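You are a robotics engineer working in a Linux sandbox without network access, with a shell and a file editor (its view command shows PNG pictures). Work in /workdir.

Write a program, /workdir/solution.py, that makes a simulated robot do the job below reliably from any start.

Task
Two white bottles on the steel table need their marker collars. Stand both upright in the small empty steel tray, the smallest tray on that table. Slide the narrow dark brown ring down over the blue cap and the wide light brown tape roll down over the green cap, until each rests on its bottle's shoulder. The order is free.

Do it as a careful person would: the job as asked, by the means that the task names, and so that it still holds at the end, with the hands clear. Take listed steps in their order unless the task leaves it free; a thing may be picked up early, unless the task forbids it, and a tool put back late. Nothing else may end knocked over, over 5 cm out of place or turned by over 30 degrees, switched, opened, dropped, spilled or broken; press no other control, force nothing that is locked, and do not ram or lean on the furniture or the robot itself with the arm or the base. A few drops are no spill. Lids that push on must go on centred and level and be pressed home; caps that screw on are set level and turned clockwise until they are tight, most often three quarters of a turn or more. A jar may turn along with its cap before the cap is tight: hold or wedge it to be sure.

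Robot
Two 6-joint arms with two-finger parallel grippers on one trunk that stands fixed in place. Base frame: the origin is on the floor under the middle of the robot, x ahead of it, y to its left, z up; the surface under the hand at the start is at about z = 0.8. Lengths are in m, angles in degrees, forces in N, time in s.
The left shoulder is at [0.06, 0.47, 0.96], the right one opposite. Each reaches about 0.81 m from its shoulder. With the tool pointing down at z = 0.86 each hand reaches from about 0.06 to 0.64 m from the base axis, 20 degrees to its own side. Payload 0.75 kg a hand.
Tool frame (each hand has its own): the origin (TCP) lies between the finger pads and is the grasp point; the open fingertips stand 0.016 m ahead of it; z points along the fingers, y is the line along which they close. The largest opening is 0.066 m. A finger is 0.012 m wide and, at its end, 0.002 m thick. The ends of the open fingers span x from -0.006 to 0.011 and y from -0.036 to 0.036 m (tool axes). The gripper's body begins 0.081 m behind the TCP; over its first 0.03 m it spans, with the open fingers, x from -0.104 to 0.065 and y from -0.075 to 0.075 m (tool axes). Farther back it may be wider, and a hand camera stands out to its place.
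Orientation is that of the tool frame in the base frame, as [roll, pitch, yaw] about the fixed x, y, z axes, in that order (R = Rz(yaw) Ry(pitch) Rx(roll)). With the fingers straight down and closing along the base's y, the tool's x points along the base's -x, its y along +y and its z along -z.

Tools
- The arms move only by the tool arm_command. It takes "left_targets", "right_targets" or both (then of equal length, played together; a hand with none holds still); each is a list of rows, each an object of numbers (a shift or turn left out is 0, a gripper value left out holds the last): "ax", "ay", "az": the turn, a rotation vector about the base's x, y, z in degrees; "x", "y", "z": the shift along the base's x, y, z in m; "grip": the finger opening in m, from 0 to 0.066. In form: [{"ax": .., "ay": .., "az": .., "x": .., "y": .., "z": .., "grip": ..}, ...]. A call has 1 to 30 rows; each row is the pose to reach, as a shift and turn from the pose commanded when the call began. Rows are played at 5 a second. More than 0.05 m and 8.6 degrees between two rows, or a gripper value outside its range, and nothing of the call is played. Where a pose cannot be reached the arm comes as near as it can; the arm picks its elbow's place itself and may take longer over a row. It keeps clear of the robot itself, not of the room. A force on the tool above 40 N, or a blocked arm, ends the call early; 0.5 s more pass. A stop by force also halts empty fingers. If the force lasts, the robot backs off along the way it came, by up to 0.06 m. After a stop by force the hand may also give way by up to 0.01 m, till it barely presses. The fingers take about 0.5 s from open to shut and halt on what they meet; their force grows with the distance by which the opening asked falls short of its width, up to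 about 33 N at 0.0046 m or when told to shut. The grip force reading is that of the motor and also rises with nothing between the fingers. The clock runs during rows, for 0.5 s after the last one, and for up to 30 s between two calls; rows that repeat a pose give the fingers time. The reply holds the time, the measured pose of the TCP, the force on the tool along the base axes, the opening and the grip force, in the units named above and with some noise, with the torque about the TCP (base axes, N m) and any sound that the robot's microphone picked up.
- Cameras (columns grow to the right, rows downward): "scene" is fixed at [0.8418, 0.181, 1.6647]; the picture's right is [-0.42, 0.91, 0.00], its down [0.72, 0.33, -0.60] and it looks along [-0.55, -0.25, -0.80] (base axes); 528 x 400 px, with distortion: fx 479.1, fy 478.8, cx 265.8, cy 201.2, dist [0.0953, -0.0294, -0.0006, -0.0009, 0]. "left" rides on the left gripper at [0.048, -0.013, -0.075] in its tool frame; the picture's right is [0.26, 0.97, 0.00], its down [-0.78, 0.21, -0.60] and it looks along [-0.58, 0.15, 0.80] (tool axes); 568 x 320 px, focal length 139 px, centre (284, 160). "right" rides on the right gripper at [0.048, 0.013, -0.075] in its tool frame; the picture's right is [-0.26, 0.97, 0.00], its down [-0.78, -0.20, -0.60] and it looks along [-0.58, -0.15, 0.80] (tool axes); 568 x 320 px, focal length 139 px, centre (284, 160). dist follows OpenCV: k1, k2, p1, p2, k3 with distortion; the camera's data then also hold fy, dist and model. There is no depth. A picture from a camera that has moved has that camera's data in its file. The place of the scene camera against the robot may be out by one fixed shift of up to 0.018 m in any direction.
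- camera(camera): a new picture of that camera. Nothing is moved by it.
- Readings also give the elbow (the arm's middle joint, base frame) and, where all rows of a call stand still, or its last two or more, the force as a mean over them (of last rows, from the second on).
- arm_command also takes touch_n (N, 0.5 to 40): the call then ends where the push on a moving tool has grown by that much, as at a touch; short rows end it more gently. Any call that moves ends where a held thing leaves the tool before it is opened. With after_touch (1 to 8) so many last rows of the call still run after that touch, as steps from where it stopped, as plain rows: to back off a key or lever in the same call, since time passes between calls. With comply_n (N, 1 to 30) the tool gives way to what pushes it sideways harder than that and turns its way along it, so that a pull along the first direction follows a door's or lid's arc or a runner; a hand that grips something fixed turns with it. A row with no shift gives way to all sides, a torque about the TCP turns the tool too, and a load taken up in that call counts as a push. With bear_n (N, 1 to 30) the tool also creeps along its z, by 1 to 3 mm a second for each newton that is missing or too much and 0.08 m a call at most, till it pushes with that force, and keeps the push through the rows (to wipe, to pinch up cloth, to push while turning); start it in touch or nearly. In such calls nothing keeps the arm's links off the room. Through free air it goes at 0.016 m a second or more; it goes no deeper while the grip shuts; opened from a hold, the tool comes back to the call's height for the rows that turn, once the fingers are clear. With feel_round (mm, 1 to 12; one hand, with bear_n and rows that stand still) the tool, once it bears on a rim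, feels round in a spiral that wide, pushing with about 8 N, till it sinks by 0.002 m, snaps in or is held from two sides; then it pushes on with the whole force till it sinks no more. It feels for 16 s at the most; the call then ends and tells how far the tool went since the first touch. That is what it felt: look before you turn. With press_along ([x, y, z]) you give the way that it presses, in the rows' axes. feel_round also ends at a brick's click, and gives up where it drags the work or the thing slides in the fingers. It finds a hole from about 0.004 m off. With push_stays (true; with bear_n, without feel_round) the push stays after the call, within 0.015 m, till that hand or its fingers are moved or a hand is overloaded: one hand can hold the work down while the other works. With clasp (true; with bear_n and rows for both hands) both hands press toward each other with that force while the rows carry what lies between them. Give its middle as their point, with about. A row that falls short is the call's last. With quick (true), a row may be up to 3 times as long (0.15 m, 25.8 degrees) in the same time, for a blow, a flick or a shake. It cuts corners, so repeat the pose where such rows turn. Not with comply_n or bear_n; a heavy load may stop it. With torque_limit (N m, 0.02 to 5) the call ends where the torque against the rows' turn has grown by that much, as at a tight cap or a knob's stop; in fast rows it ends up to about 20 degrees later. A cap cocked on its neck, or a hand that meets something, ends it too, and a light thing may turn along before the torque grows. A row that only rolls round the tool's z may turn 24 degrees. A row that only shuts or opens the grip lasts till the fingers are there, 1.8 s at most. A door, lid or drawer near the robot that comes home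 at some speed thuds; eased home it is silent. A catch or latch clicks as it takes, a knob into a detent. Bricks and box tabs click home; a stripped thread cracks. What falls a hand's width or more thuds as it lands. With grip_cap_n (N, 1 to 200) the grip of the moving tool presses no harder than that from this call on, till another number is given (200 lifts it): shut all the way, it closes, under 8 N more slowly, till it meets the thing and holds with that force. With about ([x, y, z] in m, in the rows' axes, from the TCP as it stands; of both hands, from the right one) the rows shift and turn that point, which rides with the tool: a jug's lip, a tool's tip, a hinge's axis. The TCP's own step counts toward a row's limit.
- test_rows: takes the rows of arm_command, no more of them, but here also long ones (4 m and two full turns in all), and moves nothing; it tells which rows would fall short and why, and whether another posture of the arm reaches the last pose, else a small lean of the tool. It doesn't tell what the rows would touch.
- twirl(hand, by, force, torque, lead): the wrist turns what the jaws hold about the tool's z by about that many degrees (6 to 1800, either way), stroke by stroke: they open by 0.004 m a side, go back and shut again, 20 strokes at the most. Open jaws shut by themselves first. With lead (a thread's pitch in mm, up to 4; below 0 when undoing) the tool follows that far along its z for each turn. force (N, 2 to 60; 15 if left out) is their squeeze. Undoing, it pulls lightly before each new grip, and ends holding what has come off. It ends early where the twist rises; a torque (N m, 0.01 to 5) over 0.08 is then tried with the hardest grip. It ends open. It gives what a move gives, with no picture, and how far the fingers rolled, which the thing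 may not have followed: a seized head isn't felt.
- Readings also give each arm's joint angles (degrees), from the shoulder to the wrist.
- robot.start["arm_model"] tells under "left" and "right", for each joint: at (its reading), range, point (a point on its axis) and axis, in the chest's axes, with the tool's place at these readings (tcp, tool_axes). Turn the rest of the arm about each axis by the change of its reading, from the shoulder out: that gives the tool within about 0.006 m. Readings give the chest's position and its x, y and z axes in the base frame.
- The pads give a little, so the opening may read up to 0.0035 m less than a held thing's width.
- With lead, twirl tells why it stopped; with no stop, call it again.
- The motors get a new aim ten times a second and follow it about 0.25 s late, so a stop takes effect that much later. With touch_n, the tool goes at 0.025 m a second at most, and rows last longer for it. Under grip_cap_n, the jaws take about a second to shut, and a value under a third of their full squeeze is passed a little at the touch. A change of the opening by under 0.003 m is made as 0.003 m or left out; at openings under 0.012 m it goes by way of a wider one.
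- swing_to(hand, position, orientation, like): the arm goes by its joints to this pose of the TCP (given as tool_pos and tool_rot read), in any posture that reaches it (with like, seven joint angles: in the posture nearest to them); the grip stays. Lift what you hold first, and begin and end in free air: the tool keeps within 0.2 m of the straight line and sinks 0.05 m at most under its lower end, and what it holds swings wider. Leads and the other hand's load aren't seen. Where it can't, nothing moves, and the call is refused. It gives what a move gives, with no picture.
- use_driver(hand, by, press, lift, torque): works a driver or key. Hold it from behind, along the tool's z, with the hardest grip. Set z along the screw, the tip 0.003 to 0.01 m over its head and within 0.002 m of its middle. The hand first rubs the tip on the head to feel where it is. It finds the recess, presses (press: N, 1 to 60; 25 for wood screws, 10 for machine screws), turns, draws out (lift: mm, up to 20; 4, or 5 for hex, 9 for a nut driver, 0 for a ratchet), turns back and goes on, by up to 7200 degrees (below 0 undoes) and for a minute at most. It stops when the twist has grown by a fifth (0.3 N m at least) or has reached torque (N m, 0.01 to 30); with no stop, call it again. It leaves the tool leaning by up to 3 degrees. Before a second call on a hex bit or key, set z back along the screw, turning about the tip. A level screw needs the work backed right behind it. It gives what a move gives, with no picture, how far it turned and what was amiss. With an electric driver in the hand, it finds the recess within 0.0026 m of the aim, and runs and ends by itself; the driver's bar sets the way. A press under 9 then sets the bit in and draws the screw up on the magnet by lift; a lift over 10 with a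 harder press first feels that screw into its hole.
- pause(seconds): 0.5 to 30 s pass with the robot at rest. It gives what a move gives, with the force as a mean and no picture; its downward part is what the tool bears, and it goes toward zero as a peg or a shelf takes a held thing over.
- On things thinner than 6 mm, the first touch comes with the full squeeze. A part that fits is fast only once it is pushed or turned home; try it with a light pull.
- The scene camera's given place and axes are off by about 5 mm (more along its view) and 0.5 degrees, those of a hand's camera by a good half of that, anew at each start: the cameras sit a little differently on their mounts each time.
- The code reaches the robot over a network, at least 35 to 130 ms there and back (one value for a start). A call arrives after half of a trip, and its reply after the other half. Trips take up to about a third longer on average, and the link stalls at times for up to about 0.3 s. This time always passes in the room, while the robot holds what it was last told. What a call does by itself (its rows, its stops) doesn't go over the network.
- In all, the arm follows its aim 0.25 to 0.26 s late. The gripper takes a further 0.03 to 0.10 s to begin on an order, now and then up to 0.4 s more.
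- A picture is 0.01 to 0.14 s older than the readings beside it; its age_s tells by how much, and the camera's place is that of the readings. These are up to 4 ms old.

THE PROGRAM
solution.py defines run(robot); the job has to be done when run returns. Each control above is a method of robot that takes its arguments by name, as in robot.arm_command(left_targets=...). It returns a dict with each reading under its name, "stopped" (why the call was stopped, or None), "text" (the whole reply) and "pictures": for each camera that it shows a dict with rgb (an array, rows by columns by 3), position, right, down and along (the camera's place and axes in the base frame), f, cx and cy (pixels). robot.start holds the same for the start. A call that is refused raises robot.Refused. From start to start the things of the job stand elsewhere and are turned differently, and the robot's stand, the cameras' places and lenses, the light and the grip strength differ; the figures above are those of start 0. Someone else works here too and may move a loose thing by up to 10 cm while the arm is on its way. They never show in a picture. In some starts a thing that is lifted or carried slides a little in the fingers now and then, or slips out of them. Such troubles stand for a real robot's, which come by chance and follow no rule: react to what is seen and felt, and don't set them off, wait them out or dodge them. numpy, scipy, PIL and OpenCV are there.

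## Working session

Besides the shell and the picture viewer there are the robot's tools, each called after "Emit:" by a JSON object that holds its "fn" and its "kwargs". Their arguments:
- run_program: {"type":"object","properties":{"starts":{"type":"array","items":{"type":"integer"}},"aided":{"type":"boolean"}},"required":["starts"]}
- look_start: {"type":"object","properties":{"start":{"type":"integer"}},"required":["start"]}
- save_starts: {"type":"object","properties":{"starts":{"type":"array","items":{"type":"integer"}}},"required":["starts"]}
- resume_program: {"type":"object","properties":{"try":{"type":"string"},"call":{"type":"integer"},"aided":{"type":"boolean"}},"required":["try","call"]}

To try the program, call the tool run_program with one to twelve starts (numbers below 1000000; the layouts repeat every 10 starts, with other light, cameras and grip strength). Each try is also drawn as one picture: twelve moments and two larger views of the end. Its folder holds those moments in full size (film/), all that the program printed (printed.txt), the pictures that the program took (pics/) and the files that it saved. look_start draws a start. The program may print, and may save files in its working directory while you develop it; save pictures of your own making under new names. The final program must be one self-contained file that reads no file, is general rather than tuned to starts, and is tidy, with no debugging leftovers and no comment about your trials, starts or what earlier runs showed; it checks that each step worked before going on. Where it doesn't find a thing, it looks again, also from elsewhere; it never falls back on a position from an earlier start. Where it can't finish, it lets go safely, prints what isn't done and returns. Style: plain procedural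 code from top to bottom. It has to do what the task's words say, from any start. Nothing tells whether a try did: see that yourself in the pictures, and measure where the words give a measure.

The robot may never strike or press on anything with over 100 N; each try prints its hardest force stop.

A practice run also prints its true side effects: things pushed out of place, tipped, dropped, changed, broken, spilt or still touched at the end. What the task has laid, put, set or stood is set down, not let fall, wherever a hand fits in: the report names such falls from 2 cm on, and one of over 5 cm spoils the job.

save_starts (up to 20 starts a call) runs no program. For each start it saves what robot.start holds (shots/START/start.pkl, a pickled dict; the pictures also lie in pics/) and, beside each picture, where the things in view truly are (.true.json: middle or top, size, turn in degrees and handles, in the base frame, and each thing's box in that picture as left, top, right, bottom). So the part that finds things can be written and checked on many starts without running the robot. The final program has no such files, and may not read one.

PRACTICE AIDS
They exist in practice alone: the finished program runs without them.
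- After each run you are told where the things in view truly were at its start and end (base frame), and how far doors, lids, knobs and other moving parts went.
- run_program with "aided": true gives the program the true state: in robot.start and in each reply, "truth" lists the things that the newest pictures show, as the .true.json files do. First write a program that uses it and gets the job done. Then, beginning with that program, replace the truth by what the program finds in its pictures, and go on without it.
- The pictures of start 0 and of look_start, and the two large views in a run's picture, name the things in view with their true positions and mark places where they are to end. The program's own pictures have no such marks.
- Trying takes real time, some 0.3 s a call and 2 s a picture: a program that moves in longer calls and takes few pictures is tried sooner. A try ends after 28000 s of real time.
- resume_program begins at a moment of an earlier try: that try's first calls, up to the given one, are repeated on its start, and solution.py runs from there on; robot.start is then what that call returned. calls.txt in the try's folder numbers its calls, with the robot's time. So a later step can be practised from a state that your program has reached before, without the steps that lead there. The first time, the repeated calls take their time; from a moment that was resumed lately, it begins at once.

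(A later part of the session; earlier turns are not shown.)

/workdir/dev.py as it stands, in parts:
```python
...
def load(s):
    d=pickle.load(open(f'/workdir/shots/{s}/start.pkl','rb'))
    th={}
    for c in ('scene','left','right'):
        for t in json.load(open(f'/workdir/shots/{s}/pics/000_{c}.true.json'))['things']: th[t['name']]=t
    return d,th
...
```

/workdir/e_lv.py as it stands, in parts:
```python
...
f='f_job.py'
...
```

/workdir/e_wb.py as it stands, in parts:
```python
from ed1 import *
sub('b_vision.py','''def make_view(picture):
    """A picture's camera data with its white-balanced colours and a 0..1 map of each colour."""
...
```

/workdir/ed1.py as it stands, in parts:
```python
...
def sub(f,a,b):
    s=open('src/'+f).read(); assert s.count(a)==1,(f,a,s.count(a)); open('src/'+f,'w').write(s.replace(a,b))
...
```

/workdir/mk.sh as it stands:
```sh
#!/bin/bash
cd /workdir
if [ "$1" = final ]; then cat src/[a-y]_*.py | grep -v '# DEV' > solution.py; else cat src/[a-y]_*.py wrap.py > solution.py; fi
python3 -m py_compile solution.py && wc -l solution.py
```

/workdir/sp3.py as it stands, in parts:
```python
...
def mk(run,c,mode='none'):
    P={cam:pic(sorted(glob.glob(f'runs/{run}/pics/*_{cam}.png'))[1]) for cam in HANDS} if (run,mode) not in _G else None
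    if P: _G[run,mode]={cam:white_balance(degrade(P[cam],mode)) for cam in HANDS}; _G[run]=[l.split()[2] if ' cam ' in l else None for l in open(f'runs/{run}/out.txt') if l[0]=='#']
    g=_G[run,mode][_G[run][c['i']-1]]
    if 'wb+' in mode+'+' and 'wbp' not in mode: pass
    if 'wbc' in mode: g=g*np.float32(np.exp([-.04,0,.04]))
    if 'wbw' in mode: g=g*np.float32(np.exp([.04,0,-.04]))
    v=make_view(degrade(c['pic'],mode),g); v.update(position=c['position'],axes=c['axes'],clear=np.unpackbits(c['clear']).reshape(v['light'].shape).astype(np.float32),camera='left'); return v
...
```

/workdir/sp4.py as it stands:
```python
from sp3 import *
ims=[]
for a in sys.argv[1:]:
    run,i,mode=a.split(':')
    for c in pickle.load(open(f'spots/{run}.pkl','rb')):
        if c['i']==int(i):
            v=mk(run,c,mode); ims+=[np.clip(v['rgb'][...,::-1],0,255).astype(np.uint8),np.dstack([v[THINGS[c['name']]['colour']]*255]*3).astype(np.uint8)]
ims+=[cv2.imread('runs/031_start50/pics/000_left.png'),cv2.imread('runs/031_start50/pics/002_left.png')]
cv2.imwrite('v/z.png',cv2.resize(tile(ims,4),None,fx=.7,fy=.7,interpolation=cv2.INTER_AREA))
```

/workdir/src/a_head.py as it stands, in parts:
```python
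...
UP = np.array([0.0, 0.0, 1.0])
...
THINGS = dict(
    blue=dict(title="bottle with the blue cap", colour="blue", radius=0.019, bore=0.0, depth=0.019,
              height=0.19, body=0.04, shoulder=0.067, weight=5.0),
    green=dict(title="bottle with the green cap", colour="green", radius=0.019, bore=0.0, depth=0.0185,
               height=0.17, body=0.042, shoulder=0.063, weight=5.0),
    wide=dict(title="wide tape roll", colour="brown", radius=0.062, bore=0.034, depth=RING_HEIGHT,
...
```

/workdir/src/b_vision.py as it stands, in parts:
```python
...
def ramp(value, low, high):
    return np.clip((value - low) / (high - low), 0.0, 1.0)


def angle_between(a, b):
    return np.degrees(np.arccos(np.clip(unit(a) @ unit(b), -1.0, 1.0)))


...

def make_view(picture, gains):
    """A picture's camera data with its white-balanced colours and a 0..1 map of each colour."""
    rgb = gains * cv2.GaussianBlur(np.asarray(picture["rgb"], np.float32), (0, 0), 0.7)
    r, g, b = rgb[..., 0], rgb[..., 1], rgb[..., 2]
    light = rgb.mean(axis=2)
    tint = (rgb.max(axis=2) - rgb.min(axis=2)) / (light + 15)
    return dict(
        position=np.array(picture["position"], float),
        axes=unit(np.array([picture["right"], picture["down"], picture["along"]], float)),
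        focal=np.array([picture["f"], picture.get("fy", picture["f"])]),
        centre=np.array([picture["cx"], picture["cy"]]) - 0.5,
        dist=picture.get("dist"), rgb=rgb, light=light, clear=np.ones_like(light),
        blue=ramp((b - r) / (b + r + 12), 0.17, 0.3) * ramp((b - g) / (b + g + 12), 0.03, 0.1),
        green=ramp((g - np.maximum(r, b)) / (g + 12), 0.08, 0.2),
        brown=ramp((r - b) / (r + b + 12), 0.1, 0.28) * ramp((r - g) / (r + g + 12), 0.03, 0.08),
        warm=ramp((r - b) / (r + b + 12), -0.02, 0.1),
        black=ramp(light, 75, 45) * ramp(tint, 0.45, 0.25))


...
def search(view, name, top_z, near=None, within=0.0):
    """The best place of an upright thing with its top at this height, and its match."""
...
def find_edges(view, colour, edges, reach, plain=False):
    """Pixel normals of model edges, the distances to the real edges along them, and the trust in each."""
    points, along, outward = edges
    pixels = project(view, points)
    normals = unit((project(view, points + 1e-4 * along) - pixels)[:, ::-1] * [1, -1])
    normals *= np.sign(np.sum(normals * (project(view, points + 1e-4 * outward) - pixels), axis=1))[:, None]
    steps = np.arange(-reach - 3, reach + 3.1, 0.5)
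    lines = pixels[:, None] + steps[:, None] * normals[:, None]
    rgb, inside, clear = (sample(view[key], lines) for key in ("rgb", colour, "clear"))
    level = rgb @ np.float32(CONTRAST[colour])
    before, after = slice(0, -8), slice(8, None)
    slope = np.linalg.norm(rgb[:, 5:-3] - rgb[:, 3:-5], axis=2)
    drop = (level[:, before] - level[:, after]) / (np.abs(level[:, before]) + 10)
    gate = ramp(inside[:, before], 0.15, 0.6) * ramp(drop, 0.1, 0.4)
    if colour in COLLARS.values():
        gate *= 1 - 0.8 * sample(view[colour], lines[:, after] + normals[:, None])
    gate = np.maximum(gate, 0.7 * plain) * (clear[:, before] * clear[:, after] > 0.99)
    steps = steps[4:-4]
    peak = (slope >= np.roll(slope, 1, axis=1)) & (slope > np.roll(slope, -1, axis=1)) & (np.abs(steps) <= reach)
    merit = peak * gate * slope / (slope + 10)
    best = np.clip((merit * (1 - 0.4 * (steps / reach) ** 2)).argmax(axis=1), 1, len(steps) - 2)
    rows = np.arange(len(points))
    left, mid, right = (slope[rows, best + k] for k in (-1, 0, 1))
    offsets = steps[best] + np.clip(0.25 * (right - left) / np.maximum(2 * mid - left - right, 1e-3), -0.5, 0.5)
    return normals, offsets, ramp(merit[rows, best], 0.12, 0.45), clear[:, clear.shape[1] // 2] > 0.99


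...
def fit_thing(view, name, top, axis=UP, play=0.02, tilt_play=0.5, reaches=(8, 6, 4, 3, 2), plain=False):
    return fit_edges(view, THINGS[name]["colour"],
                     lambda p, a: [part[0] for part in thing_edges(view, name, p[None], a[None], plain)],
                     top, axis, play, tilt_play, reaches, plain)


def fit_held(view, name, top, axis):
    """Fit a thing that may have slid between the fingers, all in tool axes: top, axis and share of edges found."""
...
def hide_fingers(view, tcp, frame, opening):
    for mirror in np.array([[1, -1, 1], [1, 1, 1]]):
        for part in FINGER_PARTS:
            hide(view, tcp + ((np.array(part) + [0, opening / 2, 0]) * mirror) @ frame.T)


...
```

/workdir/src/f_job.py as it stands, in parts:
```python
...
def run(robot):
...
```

View /workdir/v/z.png

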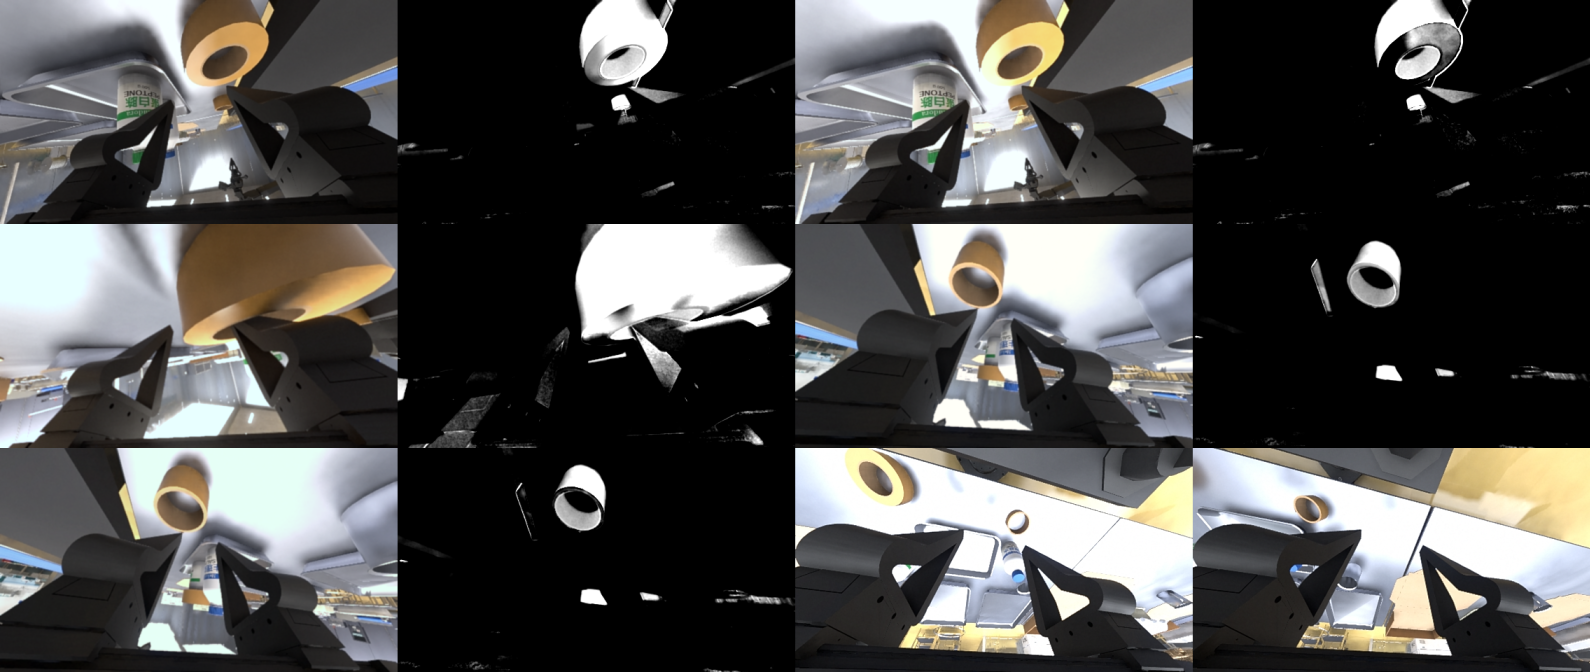

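```bash
cd /workdir && export OMP_NUM_THREADS=1 OPENBLAS_NUM_THREADS=1
cat > hd5.py <<'E'
from sp3 import *
MODES=['none']+sys.argv[1].split(',')
def one(f):
    out=[]; run=f[6:-4]
    for c in pickle.load(open(f,'rb'))[int(run[-1])%2::2]:
        fits=[]
        for m in MODES:
            v=mk(run,c,m); v['clear'][:]=1; hide_fingers(v,np.zeros(3),np.eye(3),c['width'])
            fits.append(fit_held(v,c['name'],c['top'],c['axis']))
        T=c['true'].get('tilt',0) if c['true'] else np.nan
        out.append((run,c['i'],c['name'],np.array([(abs(angle_between(c['frame']@r[1],UP)-T),r[2],1000*np.linalg.norm(r[0]-c['res'][0]),angle_between(r[1],c['res'][1])) for r in fits])))
    return out
R=sum(Pool(2).map(one,sorted(glob.glob('helds/*.pkl')),1),[])
for n in THINGS:
    a=np.array([r[3] for r in R if r[2]==n]); print(n,len(a))
    for k,m in enumerate(MODES): print('  %-12s tilt err'%m,np.nanpercentile(a[:,k,0],[50,90,99,100]),'share',100*np.percentile(a[:,k,1],[0,5,50]),'moved',np.percentile(a[:,k,2],[50,95,100]))
E
(time python hd5.py cold+bright,warm+bright) > g1.txt 2>&1; cat g1.txt
cat > e_cl.py <<'E'
from ed1 import *
sub('b_vision.py','''def make_view(picture, gains):
    """A picture's camera data with its white-balanced colours and a 0..1 map of each colour."""
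    rgb = gains * cv2.GaussianBlur(np.asarray(picture["rgb"], np.float32), (0, 0), 0.7)
    r, g, b = rgb[..., 0], rgb[..., 1], rgb[..., 2]
''','''def true_colours(picture, gains):
    """White-balanced red, green and blue; where blue or red is overexposed, it is reckoned from the other two."""
    raw = cv2.GaussianBlur(np.asarray(picture["rgb"], np.float32), (0, 0), 0.7)
    r, g, b = (gains * raw).transpose(2, 0, 1)
    b = b + ramp(raw[..., 2], 238, 250) * np.maximum(1.04 * np.maximum(r, g) - b, 0)
    r = r + ramp(raw[..., 0], 238, 250) * np.maximum(g * (g / (b + 1)) ** 0.7 - r, 0)
    return r, g, b


def make_view(picture, gains):
    """A picture's camera data with its colours and a 0..1 map of each colour."""
    r, g, b = true_colours(picture, gains)
    rgb = np.dstack([r, g, b])
''')
E
python e_cl.py; (time python hd5.py cold+bright,warm+bright) > g2.txt 2>&1; cat g2.txt
```

```text
blue 98
  none         tilt err [1.1 2.7 4.2 6.8] share [71.1 73.  81.6] moved [0.1 2.7 5.6]
  cold+bright  tilt err [1.1 3.  7.4 7.9] share [68.3 70.1 81.5] moved [0.2 3.2 6. ]
  warm+bright  tilt err [1.1 2.9 4.1 4.9] share [64.1 70.6 80. ] moved [0.2 2.8 6. ]
green 108
  none         tilt err [0.9 2.3 3.4 3.8] share [68.2 70.9 80.7] moved [0.1 1.  4.5]
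  cold+bright  tilt err [0.9 2.4 3.1 3.9] share [67.  72.4 80.2] moved [0.1 1.6 4.1]
  warm+bright  tilt err [ 0.9  2.4  3.4 13.8] share [60.5 71.1 79.8] moved [0.1 2.3 3.9]
wide 177
  none         tilt err [0.7 1.9 2.9 3.4] share [43.5 49.7 62.1] moved [0.1 0.6 2.6]
  cold+bright  tilt err [0.7 1.9 3.3 3.7] share [39.8 49.7 63.4] moved [ 0.2  1.4 12.5]
  warm+bright  tilt err [0.7 2.  3.9 7. ] share [42.2 48.4 62.1] moved [0.1 1.5 4.1]
narrow 142
  none         tilt err [0.4 0.9 1.6 5.4] share [59.6 77.1 93.7] moved [0.1 0.8 7.8]
  cold+bright  tilt err [0.4 0.9 3.5 5.5] share [54.9 74.7 94.1] moved [0.1 1.4 7.8]
  warm+bright  tilt err [0.4 0.9 2.3 4.7] share [60.7 74.7 94. ] moved [0.1 1.4 7.8]

real	2m44.108s
user	5m13.021s
sys	0m4.211s
blue 98
  none         tilt err [1.1 2.6 4.2 7.2] share [71.1 73.5 81.7] moved [0.1 2.3 5.6]
  cold+bright  tilt err [1.  2.9 7.3 8.5] share [68.5 70.1 81.5] moved [0.2 3.2 5.8]
  warm+bright  tilt err [1.1 2.8 4.6 8. ] share [64.1 70.6 80.2] moved [0.2 2.6 6. ]
green 108
  none         tilt err [0.9 2.3 3.4 3.9] share [68.2 71.4 80.2] moved [0.1 1.5 4.5]
  cold+bright  tilt err [ 0.9  2.4  6.5 13.7] share [52.2 70.3 80.4] moved [0.1 3.2 7.8]
  warm+bright  tilt err [ 0.9  2.4  3.2 13.6] share [58.  70.  79.6] moved [0.1 2.3 4.4]
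wide 177
  none         tilt err [0.7 1.9 2.9 3.4] share [43.5 50.9 62.1] moved [0.1 0.7 2.5]
  cold+bright  tilt err [0.7 1.9 3.3 4.3] share [46.  50.7 62.1] moved [0.1 1.3 3.3]
  warm+bright  tilt err [0.7 1.8 2.6 3.2] share [43.5 49.7 62.1] moved [0.1 1.1 2.9]
narrow 142
  none         tilt err [0.4 0.9 1.6 5.4] share [58.4 77.1 94. ] moved [0.1 0.8 7.8]
  cold+bright  tilt err [0.4 0.9 1.5 5.8] share [59.6 78.3 94.1] moved [0.1 1.4 7.8]
  warm+bright  tilt err [0.4 0.9 1.6 5.7] share [54.7 77.  94.3] moved [0.1 1.5 7.8]

real	2m47.173s
user	5m22.421s
sys	0m3.654s
```

```bash
cd /workdir && export OMP_NUM_THREADS=1 OPENBLAS_NUM_THREADS=1; python sp3.py bright,cold+bright,warm+bright,dark+noise+blur 2>&1 | grep -v ' all$' | tail -40
```

```text
blue 211 none fail 0 err 0.0/0.0 | bright fail 0 err 1.4/8.6 | cold+bright fail 0 err 2.7/12.5 | warm+bright fail 0 err 1.0/2.7 | dark+noise+blur fail 1 err 0.8/13.3
green 212 none fail 0 err 0.0/0.0 | bright fail 0 err 1.1/2.3 | cold+bright fail 0 err 1.1/5.4 | warm+bright fail 0 err 1.6/2.8 | dark+noise+blur fail 0 err 0.7/1.1
wide 209 none fail 5 err 0.0/0.0 | bright fail 5 err 1.0/6.2 | cold+bright fail 5 err 1.0/5.4 | warm+bright fail 5 err 1.2/6.2 | dark+noise+blur fail 5 err 1.9/6.3
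narrow 177 none fail 5 err 0.0/0.0 | bright fail 5 err 0.3/8.3 | cold+bright fail 6 err 0.6/8.0 | warm+bright fail 5 err 0.3/8.0 | dark+noise+blur fail 10 err 0.7/1.4
('017_start27', 33, 'blue', 0.015) ['dark+noise+blur']
('017_start45', 75, 'wide', 0.015) ['cold+bright', 'warm+bright', 'dark+noise+blur']
('017_start47', 31, 'blue', 0.025) ['cold+bright']
('018_start56', 79, 'narrow', 0.015) ['dark+noise+blur']
('018_start60', 33, 'blue', 0.015) ['dark+noise+blur']
('018_start60', 55, 'wide', 0.015) ['bright', 'cold+bright', 'warm+bright']
('018_start62', 134, 'narrow', 0.025) ['cold+bright']
('018_start67', 55, 'wide', 0.015) ['dark+noise+blur']
('019_start65', 55, 'wide', 0.015) ['bright', 'warm+bright', 'dark+noise+blur']
('019_start66', 99, 'narrow', 0.015) ['dark+noise+blur']
('031_start45', 57, 'wide', 0.015) ['bright', 'warm+bright']
('033_start8666', 80, 'narrow', 0.015) ['dark+noise+blur']
('033_start8666', 82, 'narrow', 0.015) ['dark+noise+blur']
('033_start8666', 84, 'narrow', 0.015) ['dark+noise+blur']
```

```bash
cd /workdir && export OMP_NUM_THREADS=1 OPENBLAS_NUM_THREADS=1; cat > sp5.py <<'E'
from sp3 import *
M,R=pickle.load(open('sp3.pkl','rb')); ims=[]
for r in R:
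    bad=[m for k,m in enumerate(M) if not np.linalg.norm(r[5][k]-r[5][0])<r[3]/4]
    if not bad: continue
    c=[c for c in pickle.load(open(f'spots/{r[0]}.pkl','rb')) if c['i']==r[1]][0]
    for m in {'none',bad[0]}:
        v=mk(r[0],c,m); top,score=search(v,c['name'],c['near'][2],c['near'],c['within'])
        fits=[fit_thing(v,c['name'],g,UP,0.03,3) for g in (top,c['near'])] if top is not None else []
        print(*r[:4],m,'score %.2f'%score,' | '.join('%.2f %s %.0f'%(f[2],np.round((f[0]-c['near'])*1000),angle_between(f[1],UP)) for f in fits))
E
python sp5.py; python sp4.py 018_start56:79:dark+noise+blur 033_start8666:82:none 018_start62:134:none 017_start27:33:dark+noise+blur 018_start60:55:none
```

```text
017_start27 33 blue 0.015 none score 0.98 0.55 [0. 4. 1.] 2 | 0.53 [-2.  2.  1.] 3
017_start27 33 blue 0.015 dark+noise+blur score 0.98 0.58 [ 4. -9.  1.] 3 | 0.59 [ 5. -9.  1.] 3
017_start45 75 wide 0.015 none score 0.84 0.63 [ 4.  2. -2.] 2 | 0.64 [ 2. -1.  2.] 2
017_start45 75 wide 0.015 cold+bright score 0.84 0.61 [ 4.  2. -2.] 2 | 0.58 [ 2. -1.  2.] 2
017_start47 31 blue 0.025 none score 0.98 0.99 [ 2. -2.  0.] 3 | 0.99 [ 2. -2.  1.] 3
017_start47 31 blue 0.025 cold+bright score 0.96 0.57 [  7. -12.  -6.] 4 | 0.55 [  7. -12.  -5.] 4
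018_start55 77 narrow 0.025 none score 0.53 0.13 [ 7. 25. -5.] 0 | 0.14 [ 3. -7. -9.] 1
018_start56 79 narrow 0.015 none score 0.54 0.34 [-0.  8.  3.] 1 | 0.59 [0. 2. 1.] 2
018_start56 79 narrow 0.015 dark+noise+blur score 0.55 0.30 [0. 2. 1.] 2 | 0.27 [0. 2. 1.] 2
018_start60 33 blue 0.015 none score 0.56 0.59 [-0. -0. -1.] 2 | 0.59 [-0. -0. -1.] 2
018_start60 33 blue 0.015 dark+noise+blur score 0.56 0.24 [ 1. -0. -2.] 0 | 0.29 [ 1. -0. -2.] 0
018_start60 55 wide 0.015 bright score 0.83 0.73 [ 1.  2. -1.] 2 | 0.70 [-1. -1.  1.] 1
018_start60 55 wide 0.015 none score 0.83 0.66 [ 2.  4. -2.] 2 | 0.70 [-1. -1.  1.] 1
018_start62 134 narrow 0.025 none score 0.49 0.80 [ 20. -46.  -1.] 0 | 0.03 [-8.  5. -6.] 2
018_start62 134 narrow 0.025 cold+bright score 0.38 0.43 [ 21. -47.  -1.] 1 | 0.02 [-3. -1.  0.] 0
018_start63 81 narrow 0.025 none score 0.40 0.11 [ 6.  6. -0.] 0 | 0.10 [6. 6. 0.] 0
018_start67 55 wide 0.015 none score 0.86 0.57 [ 1.  2. -2.] 1 | 0.64 [-1.  2. -0.] 1
018_start67 55 wide 0.015 dark+noise+blur score 0.86 0.51 [ 4.  4. -3.] 1 | 0.49 [ 0.  1. -0.] 1
018_start67 77 narrow 0.025 none score 0.15 0.07 [  5. -19.   8.] 0 | 0.00 [0. 0. 0.] 0
019_start65 55 wide 0.015 bright score 0.82 0.60 [ 5.  2. -1.] 1 | 0.63 [ 1. -1.  2.] 1
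019_start65 55 wide 0.015 none score 0.82 0.61 [ 5.  2. -1.] 2 | 0.58 [ 1. -1.  2.] 1
019_start65 78 narrow 0.025 none score 0.46 0.19 [  7. -14.  -5.] 1 | 0.10 [ 5.  3. -1.] 5
019_start66 53 wide 0.025 none score 0.28 0.08 [14. 17.  3.] 1 | 0.07 [ -1. -13.  10.] 1
019_start66 99 narrow 0.015 none score 0.62 0.49 [0. 1. 1.] 2 | 0.46 [0. 1. 1.] 2
019_start66 99 narrow 0.015 dark+noise+blur score 0.61 0.31 [0. 1. 1.] 1 | 0.31 [0. 1. 1.] 2
019_start73 55 wide 0.025 none score 0.19 0.09 [ 16.   8. -10.] 1 | 0.12 [  8.  18. -20.] 0
031_start45 57 wide 0.015 bright score 0.83 0.54 [ 3.  0. -1.] 2 | 0.59 [ 2. -1.  1.] 2
031_start45 57 wide 0.015 none score 0.83 0.60 [ 4.  2. -1.] 2 | 0.57 [ 2. -1.  1.] 2
031_start544 129 narrow 0.025 none score 0.44 0.10 [12. -7. -3.] 0 | 0.04 [  5.   4. -10.] 0
031_start63 53 wide 0.025 none score 0.25 0.18 [ 23. -28.  -2.] 0 | 0.17 [ 20. -22.  -5.] 1
031_start73 90 wide 0.025 none score 0.14 0.19 [ 29. -18.   2.] 1 | 0.13 [ 21. -14.   1.] 1
031_start766 53 wide 0.025 none score 0.40 0.10 [ 9. 24. -7.] 1 | 0.09 [-5.  3. -0.] 1
033_start8666 80 narrow 0.015 none score 0.60 0.37 [-1.  9.  3.] 1 | 0.59 [-0.  1.  1.] 2
033_start8666 80 narrow 0.015 dark+noise+blur score 0.61 0.19 [-1.  7.  2.] 1 | 0.25 [-0.  1.  2.] 1
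033_start8666 82 narrow 0.015 none score 0.66 0.36 [1. 6. 1.] 1 | 0.57 [ 1. -2. -1.] 1
033_start8666 82 narrow 0.015 dark+noise+blur score 0.63 0.23 [1. 5. 1.] 0 | 0.33 [ 1. -2. -0.] 1
033_start8666 84 narrow 0.015 none score 0.57 0.33 [1. 4. 0.] 0 | 0.55 [ 2. -2. -1.] 1
033_start8666 84 narrow 0.015 dark+noise+blur score 0.55 0.21 [1. 5. 0.] 0 | 0.32 [ 2. -2. -1.] 1
```

View /workdir/v/z.png

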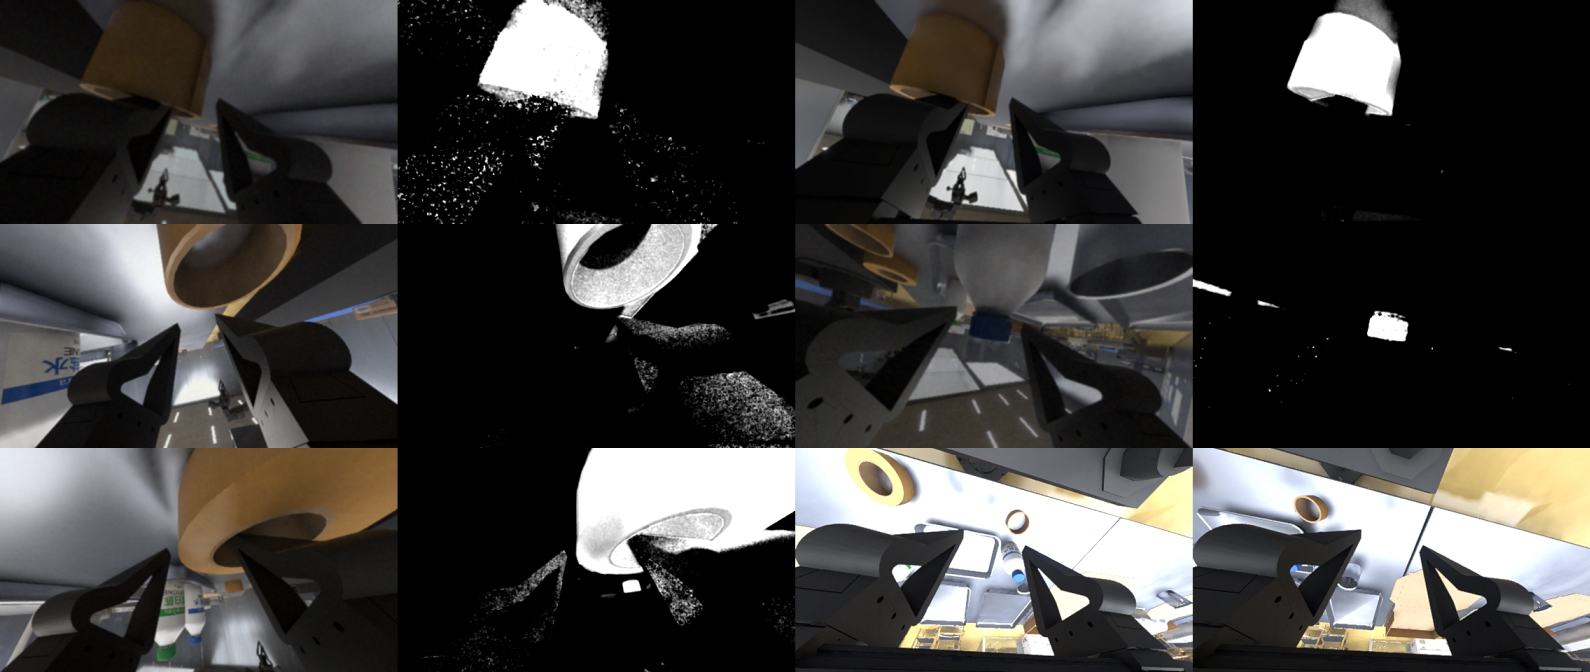

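```bash
cd /workdir && export OMP_NUM_THREADS=1 OPENBLAS_NUM_THREADS=1; cp -r src src_v7; python - <<'E'
from ed1 import *
sub('b_vision.py','merit = peak * gate * slope / (slope + 10)','merit = peak * gate * slope / (slope + 4 + 6 * ramp(rgb.mean(axis=(1, 2))[:, None], 20, 100))')
E
python sp3.py cold+bright,dark+noise+blur,dark+blur,noise 2>&1 | head -4; python sp5.py
```

```text
blue 211 none fail 0 err 0.0/0.0 | cold+bright fail 0 err 2.7/12.4 | dark+noise+blur fail 1 err 1.0/14.6 | dark+blur fail 1 err 0.8/1.9 | noise fail 0 err 0.4/2.7
green 212 none fail 0 err 0.0/0.0 | cold+bright fail 0 err 1.1/5.4 | dark+noise+blur fail 0 err 0.7/3.9 | dark+blur fail 0 err 0.6/11.0 | noise fail 0 err 0.4/3.5
wide 209 none fail 5 err 0.0/0.0 | cold+bright fail 5 err 1.1/2.3 | dark+noise+blur fail 5 err 1.6/5.8 | dark+blur fail 5 err 1.7/6.3 | noise fail 5 err 0.9/3.1
narrow 177 none fail 5 err 0.0/0.0 | cold+bright fail 6 err 0.6/8.0 | dark+noise+blur fail 6 err 0.6/1.6 | dark+blur fail 5 err 0.6/1.1 | noise fail 5 err 0.3/0.4
017_start27 33 blue 0.015 dark+noise+blur score 0.98 0.58 [  6. -10.   2.] 3 | 0.49 [-2.  2.  0.] 3
017_start27 33 blue 0.015 none score 0.98 0.55 [0. 4. 1.] 2 | 0.54 [-2.  2.  1.] 3
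017_start45 75 wide 0.015 dark+noise+blur score 0.84 0.57 [ 4.  2. -1.] 2 | 0.64 [ 2. -1.  1.] 2
017_start45 75 wide 0.015 none score 0.84 0.64 [ 4.  2. -2.] 2 | 0.62 [ 2. -1.  2.] 2
017_start47 31 blue 0.025 cold+bright score 0.96 0.57 [  7. -12.  -6.] 4 | 0.55 [  7. -12.  -5.] 4
017_start47 31 blue 0.025 none score 0.98 0.99 [ 2. -2.  0.] 3 | 1.00 [ 2. -2.  0.] 3
018_start55 77 narrow 0.025 none score 0.53 0.13 [ 7. 25. -5.] 0 | 0.14 [  1.  -9. -10.] 1
018_start60 33 blue 0.015 dark+noise+blur score 0.56 0.26 [ 1. -1. -2.] 0 | 0.30 [ 1. -1. -2.] 0
018_start60 33 blue 0.015 none score 0.56 0.59 [-0. -0. -1.] 2 | 0.59 [-0. -0. -1.] 2
018_start61 14 green 0.015 dark+noise+blur score 0.98 0.59 [-2. -1. -0.] 1 | 0.50 [ 8. -0. -1.] 3
018_start61 14 green 0.015 none score 0.98 0.63 [-1.  3. -0.] 2 | 0.66 [-1.  3. -0.] 2
018_start62 134 narrow 0.025 cold+bright score 0.38 0.32 [ 22. -48.   0.] 1 | 0.02 [-1. -1. -0.] 0
018_start62 134 narrow 0.025 none score 0.49 0.81 [ 20. -46.  -1.] 0 | 0.02 [-1.  1. -6.] 0
018_start63 81 narrow 0.025 none score 0.40 0.11 [ 6.  6. -0.] 0 | 0.11 [ 5.  6. -1.] 1
018_start67 55 wide 0.015 dark+noise+blur score 0.86 0.56 [ 4.  4. -2.] 1 | 0.51 [-1.  2.  0.] 1
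018_start67 55 wide 0.015 none score 0.86 0.57 [ 2.  2. -2.] 1 | 0.62 [-1.  2. -0.] 1
018_start67 77 narrow 0.025 none score 0.15 0.07 [  4. -19.   8.] 0 | 0.00 [0. 0. 0.] 0
019_start65 55 wide 0.015 none score 0.82 0.60 [ 5.  2. -1.] 2 | 0.59 [ 0. -1.  2.] 1
019_start65 55 wide 0.015 dark+blur score 0.81 0.58 [ 4. -1.  2.] 3 | 0.57 [ 3. -1.  2.] 2
019_start65 78 narrow 0.025 none score 0.46 0.19 [  7. -14.  -5.] 2 | 0.10 [ 5.  1. -1.] 5
019_start66 53 wide 0.025 none score 0.28 0.08 [15. 15.  4.] 1 | 0.07 [ -1. -12.  10.] 0
019_start66 99 narrow 0.015 dark+noise+blur score 0.61 0.34 [0. 1. 1.] 2 | 0.34 [0. 2. 1.] 2
019_start66 99 narrow 0.015 none score 0.62 0.50 [0. 1. 1.] 2 | 0.47 [0. 1. 1.] 2
019_start73 55 wide 0.025 none score 0.19 0.09 [ 17.   5. -10.] 0 | 0.15 [  8.  18. -20.] 0
031_start45 57 wide 0.015 dark+noise+blur score 0.84 0.58 [ 5.  2. -1.] 2 | 0.61 [ 2. -1.  1.] 2
031_start45 57 wide 0.015 none score 0.83 0.60 [ 4.  2. -1.] 2 | 0.57 [ 2. -1.  1.] 2
031_start544 129 narrow 0.025 none score 0.44 0.09 [12. -7. -3.] 0 | 0.04 [  6.   3. -12.] 0
031_start63 53 wide 0.025 none score 0.25 0.16 [ 23. -28.  -2.] 0 | 0.17 [ 19. -21.  -6.] 1
031_start73 90 wide 0.025 none score 0.14 0.19 [ 29. -18.   2.] 1 | 0.12 [ 17. -13.   1.] 1
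031_start766 53 wide 0.025 none score 0.40 0.10 [ 9. 24. -7.] 1 | 0.08 [-5.  3. -1.] 1
```

```bash
cd /workdir && export OMP_NUM_THREADS=1 OPENBLAS_NUM_THREADS=1; python hd5.py dark+noise+blur,noise; mv src src_new; cp -r src_v7 src;  python hd5.py dark+noise+blur,noise; rm -r src; mv src_new src
```

```text
blue 98
  none         tilt err [1.1 2.6 4.2 6.8] share [71.7 73.8 81.7] moved [0.1 2.6 5.6]
  dark+noise+blur tilt err [1.1 2.7 5.7 7.9] share [63.  71.6 80.6] moved [0.4 3.3 7.8]
  noise        tilt err [1.1 2.6 4.1 4.7] share [71.4 77.8 84.6] moved [0.2 2.7 5.8]
green 108
  none         tilt err [0.9 2.3 3.4 3.9] share [69.3 72.2 81.6] moved [0.1 3.6 4.4]
  dark+noise+blur tilt err [0.9 2.2 2.9 3.4] share [63.2 68.4 78.6] moved [0.3 3.8 6.6]
  noise        tilt err [0.9 2.5 3.4 3.7] share [75.  79.8 87.1] moved [0.2 3.6 4.4]
wide 177
  none         tilt err [0.7 1.8 2.9 3.3] share [44.7 49.7 62.1] moved [0.1 0.6 2.5]
  dark+noise+blur tilt err [0.7 1.8 2.9 7. ] share [39.8 47.2 59.6] moved [0.1 1.2 3.8]
  noise        tilt err [0.7 1.9 3.2 9.6] share [48.4 54.7 67.1] moved [0.1 1.  9.8]
narrow 142
  none         tilt err [0.4 0.9 1.6 5.6] share [60.9 78.3 94.2] moved [0.1 0.9 7.8]
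  dark+noise+blur tilt err [0.4 0.9 1.5 4.9] share [57.1 72.2 92.1] moved [0.1 0.9 7.6]
  noise        tilt err [0.4 0.9 1.6 5.7] share [64.6 77.  94.9] moved [0.1 1.4 7.8]
blue 98
  none         tilt err [1.1 2.6 4.2 7.2] share [71.1 73.5 81.7] moved [0.1 2.3 5.6]
  dark+noise+blur tilt err [1.1 2.4 3.8 3.8] share [64.  72.1 79.5] moved [0.4 3.9 8.2]
  noise        tilt err [1.  2.7 4.1 4.6] share [72.  76.3 84.4] moved [0.2 2.4 4. ]
green 108
  none         tilt err [0.9 2.3 3.4 3.9] share [68.2 71.4 80.2] moved [0.1 1.5 4.5]
  dark+noise+blur tilt err [0.9 2.  2.6 2.9] share [61.6 69.  77.9] moved [0.3 3.8 5.5]
  noise        tilt err [0.8 2.4 3.7 4.1] share [72.9 76.2 83.5] moved [0.2 2.5 4.2]
wide 177
  none         tilt err [0.7 1.9 2.9 3.4] share [43.5 50.9 62.1] moved [0.1 0.7 2.5]
  dark+noise+blur tilt err [0.7 1.9 3.2 7. ] share [39.8 46.  58.4] moved [0.1 1.6 3.9]
  noise        tilt err [0.7 1.8 2.7 3.3] share [48.4 53.4 64.6] moved [0.1 0.9 2.7]
narrow 142
  none         tilt err [0.4 0.9 1.6 5.4] share [58.4 77.1 94. ] moved [0.1 0.8 7.8]
  dark+noise+blur tilt err [0.4 0.9 1.5 4.8] share [57.1 68.4 90.9] moved [0.1 1.5 7.6]
  noise        tilt err [0.4 0.9 1.5 5.3] share [64.6 77.1 94.5] moved [0.1 0.8 7.8]
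```

```bash
cd /workdir && rm -r src && cp -r src_v7 src && ./mk.sh && cat an24.py an25.py | cut -c1-200 | head -60
```

```text
1335 solution.py
import sys
from dev import *
exec(src())
out={}
for pat in sys.argv[1:]:
  for d in sorted(glob.glob(pat)):
    for c in pickle.load(open(d+'/poses.pkl','rb')):
        if len(c['views'])>1 or c['name'] not in COLLARS: continue
        w=c['views'][0]; v=make_view(w['pic']); v.update(position=w['position'],axes=w['axes'],clear=np.unpackbits(w['clear']).reshape(v['light'].shape).astype(np.float32))
        t,a,s=find_pose([v],c['name'])
        out.setdefault((c['name'],t is not None and bool(np.linalg.norm(t-c['true'][:3])<0.15)),[]).append(round(float(s),2))
for k in out: print(k,sorted(out[k]))
from dev import *
exec(src())
S=sorted(int(s) for s in os.listdir('shots')); lay={}
for s in S: lay.setdefault(s%10,{}).update(load(s)[1])
rows=[]
for s in S:
    d,_=load(s); th=lay[s%10]; v=make_view(d['pictures']['scene']); F=tool_frame(0,0)
    for h in HANDS:
        t=SHOULDERS[h]+PARKED; hide(v,t+GRIPPER_BODY@F.T); hide_fingers(v,t,F,OPEN)
    vis=[sample(v['clear'],project(v,cylinder(ttop(th,n),UP,THINGS[n]['radius']*.8,THINGS[n]['depth']))[None]).mean() for n in THINGS]
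    t=th['steel freezing tray']; p=tray_rim(t['yaw'])[0]+t['centre'][:2]
    vis.append(sample(v['clear'],project(v,np.c_[p,np.full(len(p),.842)])[None]).mean())
    vis.append(sample(v['clear'],project(v,np.array(t['centre'])+[[-.036,y,.16] for y in (-.1,-.05,.05,.1)])[None]).mean())
    a=v['axes'][2]; rows.append((s,vis,np.degrees(np.arctan2(-a[1],-a[0])),np.degrees(np.arcsin(-a[2])),v['focal'][0]/np.linalg.norm(v['position']-t['centre']),[d['pictures'][c]['rgb'].mean() for c in
f=lambda r:'%d vis %s az %.0f el %.0f px/m %.0f light %s'%(r[0],np.round(r[1],1),r[2],r[3],r[4],np.round(r[5]))
for r in sorted(rows,key=lambda r:min(r[1]))[:16]: print(f(r))
N=[r for r in rows if r[0]>100]
for nm,k in (('az',lambda r:r[2]),('el',lambda r:r[3]),('scale',lambda r:r[4]),('scene light',lambda r:r[5][0]),('hand light',lambda r:r[5][1]+r[5][2])):
    a=sorted(N,key=k); print(nm,[(r[0],round(k(r))) for r in a[:3]+a[-3:]],'old range',round(min(k(r) for r in rows if r[0]<100)),round(max(k(r) for r in rows if r[0]<100)))
```

Emit:
{"fn": "save_starts", "kwargs": {"starts": [21000,21001,21002,21003,21004,21005,21006,21007,21008,21009,21010,21011,21012,21013,21014,21015,21016,21017,21018,21019]}}

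```text
shots/21000: start.pkl, pics/000_scene.true.json, pics/000_right.true.json, pics/000_left.true.json
shots/21001: start.pkl, pics/000_scene.true.json, pics/000_right.true.json, pics/000_left.true.json
shots/21002: start.pkl, pics/000_scene.true.json, pics/000_right.true.json, pics/000_left.true.json
shots/21003: start.pkl, pics/000_scene.true.json, pics/000_right.true.json, pics/000_left.true.json
shots/21004: start.pkl, pics/000_scene.true.json, pics/000_right.true.json, pics/000_left.true.json
shots/21005: start.pkl, pics/000_scene.true.json, pics/000_right.true.json, pics/000_left.true.json
shots/21006: start.pkl, pics/000_scene.true.json, pics/000_right.true.json, pics/000_left.true.json
shots/21007: start.pkl, pics/000_scene.true.json, pics/000_right.true.json, pics/000_left.true.json
shots/21008: start.pkl, pics/000_scene.true.json, pics/000_right.true.json, pics/000_left.true.json
shots/21009: start.pkl, pics/000_scene.true.json, pics/000_right.true.json, pics/000_left.true.json
shots/21010: start.pkl, pics/000_scene.true.json, pics/000_right.true.json, pics/000_left.true.json
shots/21011: start.pkl, pics/000_scene.true.json, pics/000_right.true.json, pics/000_left.true.json
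shots/21012: start.pkl, pics/000_scene.true.json, pics/000_right.true.json, pics/000_left.true.json
shots/21013: start.pkl, pics/000_scene.true.json, pics/000_right.true.json, pics/000_left.true.json
shots/21014: start.pkl, pics/000_scene.true.json, pics/000_right.true.json, pics/000_left.true.json
shots/21015: start.pkl, pics/000_scene.true.json, pics/000_right.true.json, pics/000_left.true.json
shots/21016: start.pkl, pics/000_scene.true.json, pics/000_right.true.json, pics/000_left.true.json
shots/21017: start.pkl, pics/000_scene.true.json, pics/000_right.true.json, pics/000_left.true.json
shots/21018: start.pkl, pics/000_scene.true.json, pics/000_right.true.json, pics/000_left.true.json
shots/21019: start.pkl, pics/000_scene.true.json, pics/000_right.true.json, pics/000_left.true.json
```

Emit:
{"fn": "save_starts", "kwargs": {"starts": [21020,21021,21022,21023,21024,21025,21026,21027,21028,21029,21030,21031,21032,21033,21034,21035,21036,21037,21038,21039]}}

```text
shots/21020: start.pkl, pics/000_scene.true.json, pics/000_right.true.json, pics/000_left.true.json
shots/21021: start.pkl, pics/000_scene.true.json, pics/000_right.true.json, pics/000_left.true.json
shots/21022: start.pkl, pics/000_scene.true.json, pics/000_right.true.json, pics/000_left.true.json
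shots/21023: start.pkl, pics/000_scene.true.json, pics/000_right.true.json, pics/000_left.true.json
shots/21024: start.pkl, pics/000_scene.true.json, pics/000_right.true.json, pics/000_left.true.json
shots/21025: start.pkl, pics/000_scene.true.json, pics/000_right.true.json, pics/000_left.true.json
shots/21026: start.pkl, pics/000_scene.true.json, pics/000_right.true.json, pics/000_left.true.json
shots/21027: start.pkl, pics/000_scene.true.json, pics/000_right.true.json, pics/000_left.true.json
shots/21028: start.pkl, pics/000_scene.true.json, pics/000_right.true.json, pics/000_left.true.json
shots/21029: start.pkl, pics/000_scene.true.json, pics/000_right.true.json, pics/000_left.true.json
shots/21030: start.pkl, pics/000_scene.true.json, pics/000_right.true.json, pics/000_left.true.json
shots/21031: start.pkl, pics/000_scene.true.json, pics/000_right.true.json, pics/000_left.true.json
shots/21032: start.pkl, pics/000_scene.true.json, pics/000_right.true.json, pics/000_left.true.json
shots/21033: start.pkl, pics/000_scene.true.json, pics/000_right.true.json, pics/000_left.true.json
shots/21034: start.pkl, pics/000_scene.true.json, pics/000_right.true.json, pics/000_left.true.json
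shots/21035: start.pkl, pics/000_scene.true.json, pics/000_right.true.json, pics/000_left.true.json
shots/21036: start.pkl, pics/000_scene.true.json, pics/000_right.true.json, pics/000_left.true.json
shots/21037: start.pkl, pics/000_scene.true.json, pics/000_right.true.json, pics/000_left.true.json
shots/21038: start.pkl, pics/000_scene.true.json, pics/000_right.true.json, pics/000_left.true.json
shots/21039: start.pkl, pics/000_scene.true.json, pics/000_right.true.json, pics/000_left.true.json
```

Emit:
{"fn": "save_starts", "kwargs": {"starts": [21040,21041,21042,21043,21044,21045,21046,21047,21048,21049,21050,21051,21052,21053,21054,21055,21056,21057,21058,21059]}}

```text
shots/21040: start.pkl, pics/000_scene.true.json, pics/000_right.true.json, pics/000_left.true.json
shots/21041: start.pkl, pics/000_scene.true.json, pics/000_right.true.json, pics/000_left.true.json
shots/21042: start.pkl, pics/000_scene.true.json, pics/000_right.true.json, pics/000_left.true.json
shots/21043: start.pkl, pics/000_scene.true.json, pics/000_right.true.json, pics/000_left.true.json
shots/21044: start.pkl, pics/000_scene.true.json, pics/000_right.true.json, pics/000_left.true.json
shots/21045: start.pkl, pics/000_scene.true.json, pics/000_right.true.json, pics/000_left.true.json
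shots/21046: start.pkl, pics/000_scene.true.json, pics/000_right.true.json, pics/000_left.true.json
shots/21047: start.pkl, pics/000_scene.true.json, pics/000_right.true.json, pics/000_left.true.json
shots/21048: start.pkl, pics/000_scene.true.json, pics/000_right.true.json, pics/000_left.true.json
shots/21049: start.pkl, pics/000_scene.true.json, pics/000_right.true.json, pics/000_left.true.json
shots/21050: start.pkl, pics/000_scene.true.json, pics/000_right.true.json, pics/000_left.true.json
shots/21051: start.pkl, pics/000_scene.true.json, pics/000_right.true.json, pics/000_left.true.json
shots/21052: start.pkl, pics/000_scene.true.json, pics/000_right.true.json, pics/000_left.true.json
shots/21053: start.pkl, pics/000_scene.true.json, pics/000_right.true.json, pics/000_left.true.json
shots/21054: start.pkl, pics/000_scene.true.json, pics/000_right.true.json, pics/000_left.true.json
shots/21055: start.pkl, pics/000_scene.true.json, pics/000_right.true.json, pics/000_left.true.json
shots/21056: start.pkl, pics/000_scene.true.json, pics/000_right.true.json, pics/000_left.true.json
shots/21057: start.pkl, pics/000_scene.true.json, pics/000_right.true.json, pics/000_left.true.json
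shots/21058: start.pkl, pics/000_scene.true.json, pics/000_right.true.json, pics/000_left.true.json
shots/21059: start.pkl, pics/000_scene.true.json, pics/000_right.true.json, pics/000_left.true.json
```

Emit:
{"fn": "save_starts", "kwargs": {"starts": [21060,21061,21062,21063,21064,21065,21066,21067,21068,21069,21070,21071,21072,21073,21074,21075,21076,21077,21078,21079]}}

```text
shots/21060: start.pkl, pics/000_scene.true.json, pics/000_right.true.json, pics/000_left.true.json
shots/21061: start.pkl, pics/000_scene.true.json, pics/000_right.true.json, pics/000_left.true.json
shots/21062: start.pkl, pics/000_scene.true.json, pics/000_right.true.json, pics/000_left.true.json
shots/21063: start.pkl, pics/000_scene.true.json, pics/000_right.true.json, pics/000_left.true.json
shots/21064: start.pkl, pics/000_scene.true.json, pics/000_right.true.json, pics/000_left.true.json
shots/21065: start.pkl, pics/000_scene.true.json, pics/000_right.true.json, pics/000_left.true.json
shots/21066: start.pkl, pics/000_scene.true.json, pics/000_right.true.json, pics/000_left.true.json
shots/21067: start.pkl, pics/000_scene.true.json, pics/000_right.true.json, pics/000_left.true.json
shots/21068: start.pkl, pics/000_scene.true.json, pics/000_right.true.json, pics/000_left.true.json
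shots/21069: start.pkl, pics/000_scene.true.json, pics/000_right.true.json, pics/000_left.true.json
shots/21070: start.pkl, pics/000_scene.true.json, pics/000_right.true.json, pics/000_left.true.json
shots/21071: start.pkl, pics/000_scene.true.json, pics/000_right.true.json, pics/000_left.true.json
shots/21072: start.pkl, pics/000_scene.true.json, pics/000_right.true.json, pics/000_left.true.json
shots/21073: start.pkl, pics/000_scene.true.json, pics/000_right.true.json, pics/000_left.true.json
shots/21074: start.pkl, pics/000_scene.true.json, pics/000_right.true.json, pics/000_left.true.json
shots/21075: start.pkl, pics/000_scene.true.json, pics/000_right.true.json, pics/000_left.true.json
shots/21076: start.pkl, pics/000_scene.true.json, pics/000_right.true.json, pics/000_left.true.json
shots/21077: start.pkl, pics/000_scene.true.json, pics/000_right.true.json, pics/000_left.true.json
shots/21078: start.pkl, pics/000_scene.true.json, pics/000_right.true.json, pics/000_left.true.json
shots/21079: start.pkl, pics/000_scene.true.json, pics/000_right.true.json, pics/000_left.true.json
```

Emit:
{"fn": "save_starts", "kwargs": {"starts": [21080,21081,21082,21083,21084,21085,21086,21087,21088,21089,21090,21091,21092,21093,21094,21095,21096,21097,21098,21099]}}

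```text
shots/21080: start.pkl, pics/000_scene.true.json, pics/000_right.true.json, pics/000_left.true.json
shots/21081: start.pkl, pics/000_scene.true.json, pics/000_right.true.json, pics/000_left.true.json
shots/21082: start.pkl, pics/000_scene.true.json, pics/000_right.true.json, pics/000_left.true.json
shots/21083: start.pkl, pics/000_scene.true.json, pics/000_right.true.json, pics/000_left.true.json
shots/21084: start.pkl, pics/000_scene.true.json, pics/000_right.true.json, pics/000_left.true.json
shots/21085: start.pkl, pics/000_scene.true.json, pics/000_right.true.json, pics/000_left.true.json
shots/21086: start.pkl, pics/000_scene.true.json, pics/000_right.true.json, pics/000_left.true.json
shots/21087: start.pkl, pics/000_scene.true.json, pics/000_right.true.json, pics/000_left.true.json
shots/21088: start.pkl, pics/000_scene.true.json, pics/000_right.true.json, pics/000_left.true.json
shots/21089: start.pkl, pics/000_scene.true.json, pics/000_right.true.json, pics/000_left.true.json
shots/21090: start.pkl, pics/000_scene.true.json, pics/000_right.true.json, pics/000_left.true.json
shots/21091: start.pkl, pics/000_scene.true.json, pics/000_right.true.json, pics/000_left.true.json
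shots/21092: start.pkl, pics/000_scene.true.json, pics/000_right.true.json, pics/000_left.true.json
shots/21093: start.pkl, pics/000_scene.true.json, pics/000_right.true.json, pics/000_left.true.json
shots/21094: start.pkl, pics/000_scene.true.json, pics/000_right.true.json, pics/000_left.true.json
shots/21095: start.pkl, pics/000_scene.true.json, pics/000_right.true.json, pics/000_left.true.json
shots/21096: start.pkl, pics/000_scene.true.json, pics/000_right.true.json, pics/000_left.true.json
shots/21097: start.pkl, pics/000_scene.true.json, pics/000_right.true.json, pics/000_left.true.json
shots/21098: start.pkl, pics/000_scene.true.json, pics/000_right.true.json, pics/000_left.true.json
shots/21099: start.pkl, pics/000_scene.true.json, pics/000_right.true.json, pics/000_left.true.json
```

Emit:
{"fn": "save_starts", "kwargs": {"starts": [21100,21101,21102,21103,21104,21105,21106,21107,21108,21109,21110,21111,21112,21113,21114,21115,21116,21117,21118,21119]}}

```text
shots/21100: start.pkl, pics/000_scene.true.json, pics/000_right.true.json, pics/000_left.true.json
shots/21101: start.pkl, pics/000_scene.true.json, pics/000_right.true.json, pics/000_left.true.json
shots/21102: start.pkl, pics/000_scene.true.json, pics/000_right.true.json, pics/000_left.true.json
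shots/21103: start.pkl, pics/000_scene.true.json, pics/000_right.true.json, pics/000_left.true.json
shots/21104: start.pkl, pics/000_scene.true.json, pics/000_right.true.json, pics/000_left.true.json
shots/21105: start.pkl, pics/000_scene.true.json, pics/000_right.true.json, pics/000_left.true.json
shots/21106: start.pkl, pics/000_scene.true.json, pics/000_right.true.json, pics/000_left.true.json
shots/21107: start.pkl, pics/000_scene.true.json, pics/000_right.true.json, pics/000_left.true.json
shots/21108: start.pkl, pics/000_scene.true.json, pics/000_right.true.json, pics/000_left.true.json
shots/21109: start.pkl, pics/000_scene.true.json, pics/000_right.true.json, pics/000_left.true.json
shots/21110: start.pkl, pics/000_scene.true.json, pics/000_right.true.json, pics/000_left.true.json
shots/21111: start.pkl, pics/000_scene.true.json, pics/000_right.true.json, pics/000_left.true.json
shots/21112: start.pkl, pics/000_scene.true.json, pics/000_right.true.json, pics/000_left.true.json
shots/21113: start.pkl, pics/000_scene.true.json, pics/000_right.true.json, pics/000_left.true.json
shots/21114: start.pkl, pics/000_scene.true.json, pics/000_right.true.json, pics/000_left.true.json
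shots/21115: start.pkl, pics/000_scene.true.json, pics/000_right.true.json, pics/000_left.true.json
shots/21116: start.pkl, pics/000_scene.true.json, pics/000_right.true.json, pics/000_left.true.json
shots/21117: start.pkl, pics/000_scene.true.json, pics/000_right.true.json, pics/000_left.true.json
shots/21118: start.pkl, pics/000_scene.true.json, pics/000_right.true.json, pics/000_left.true.json
shots/21119: start.pkl, pics/000_scene.true.json, pics/000_right.true.json, pics/000_left.true.json
```

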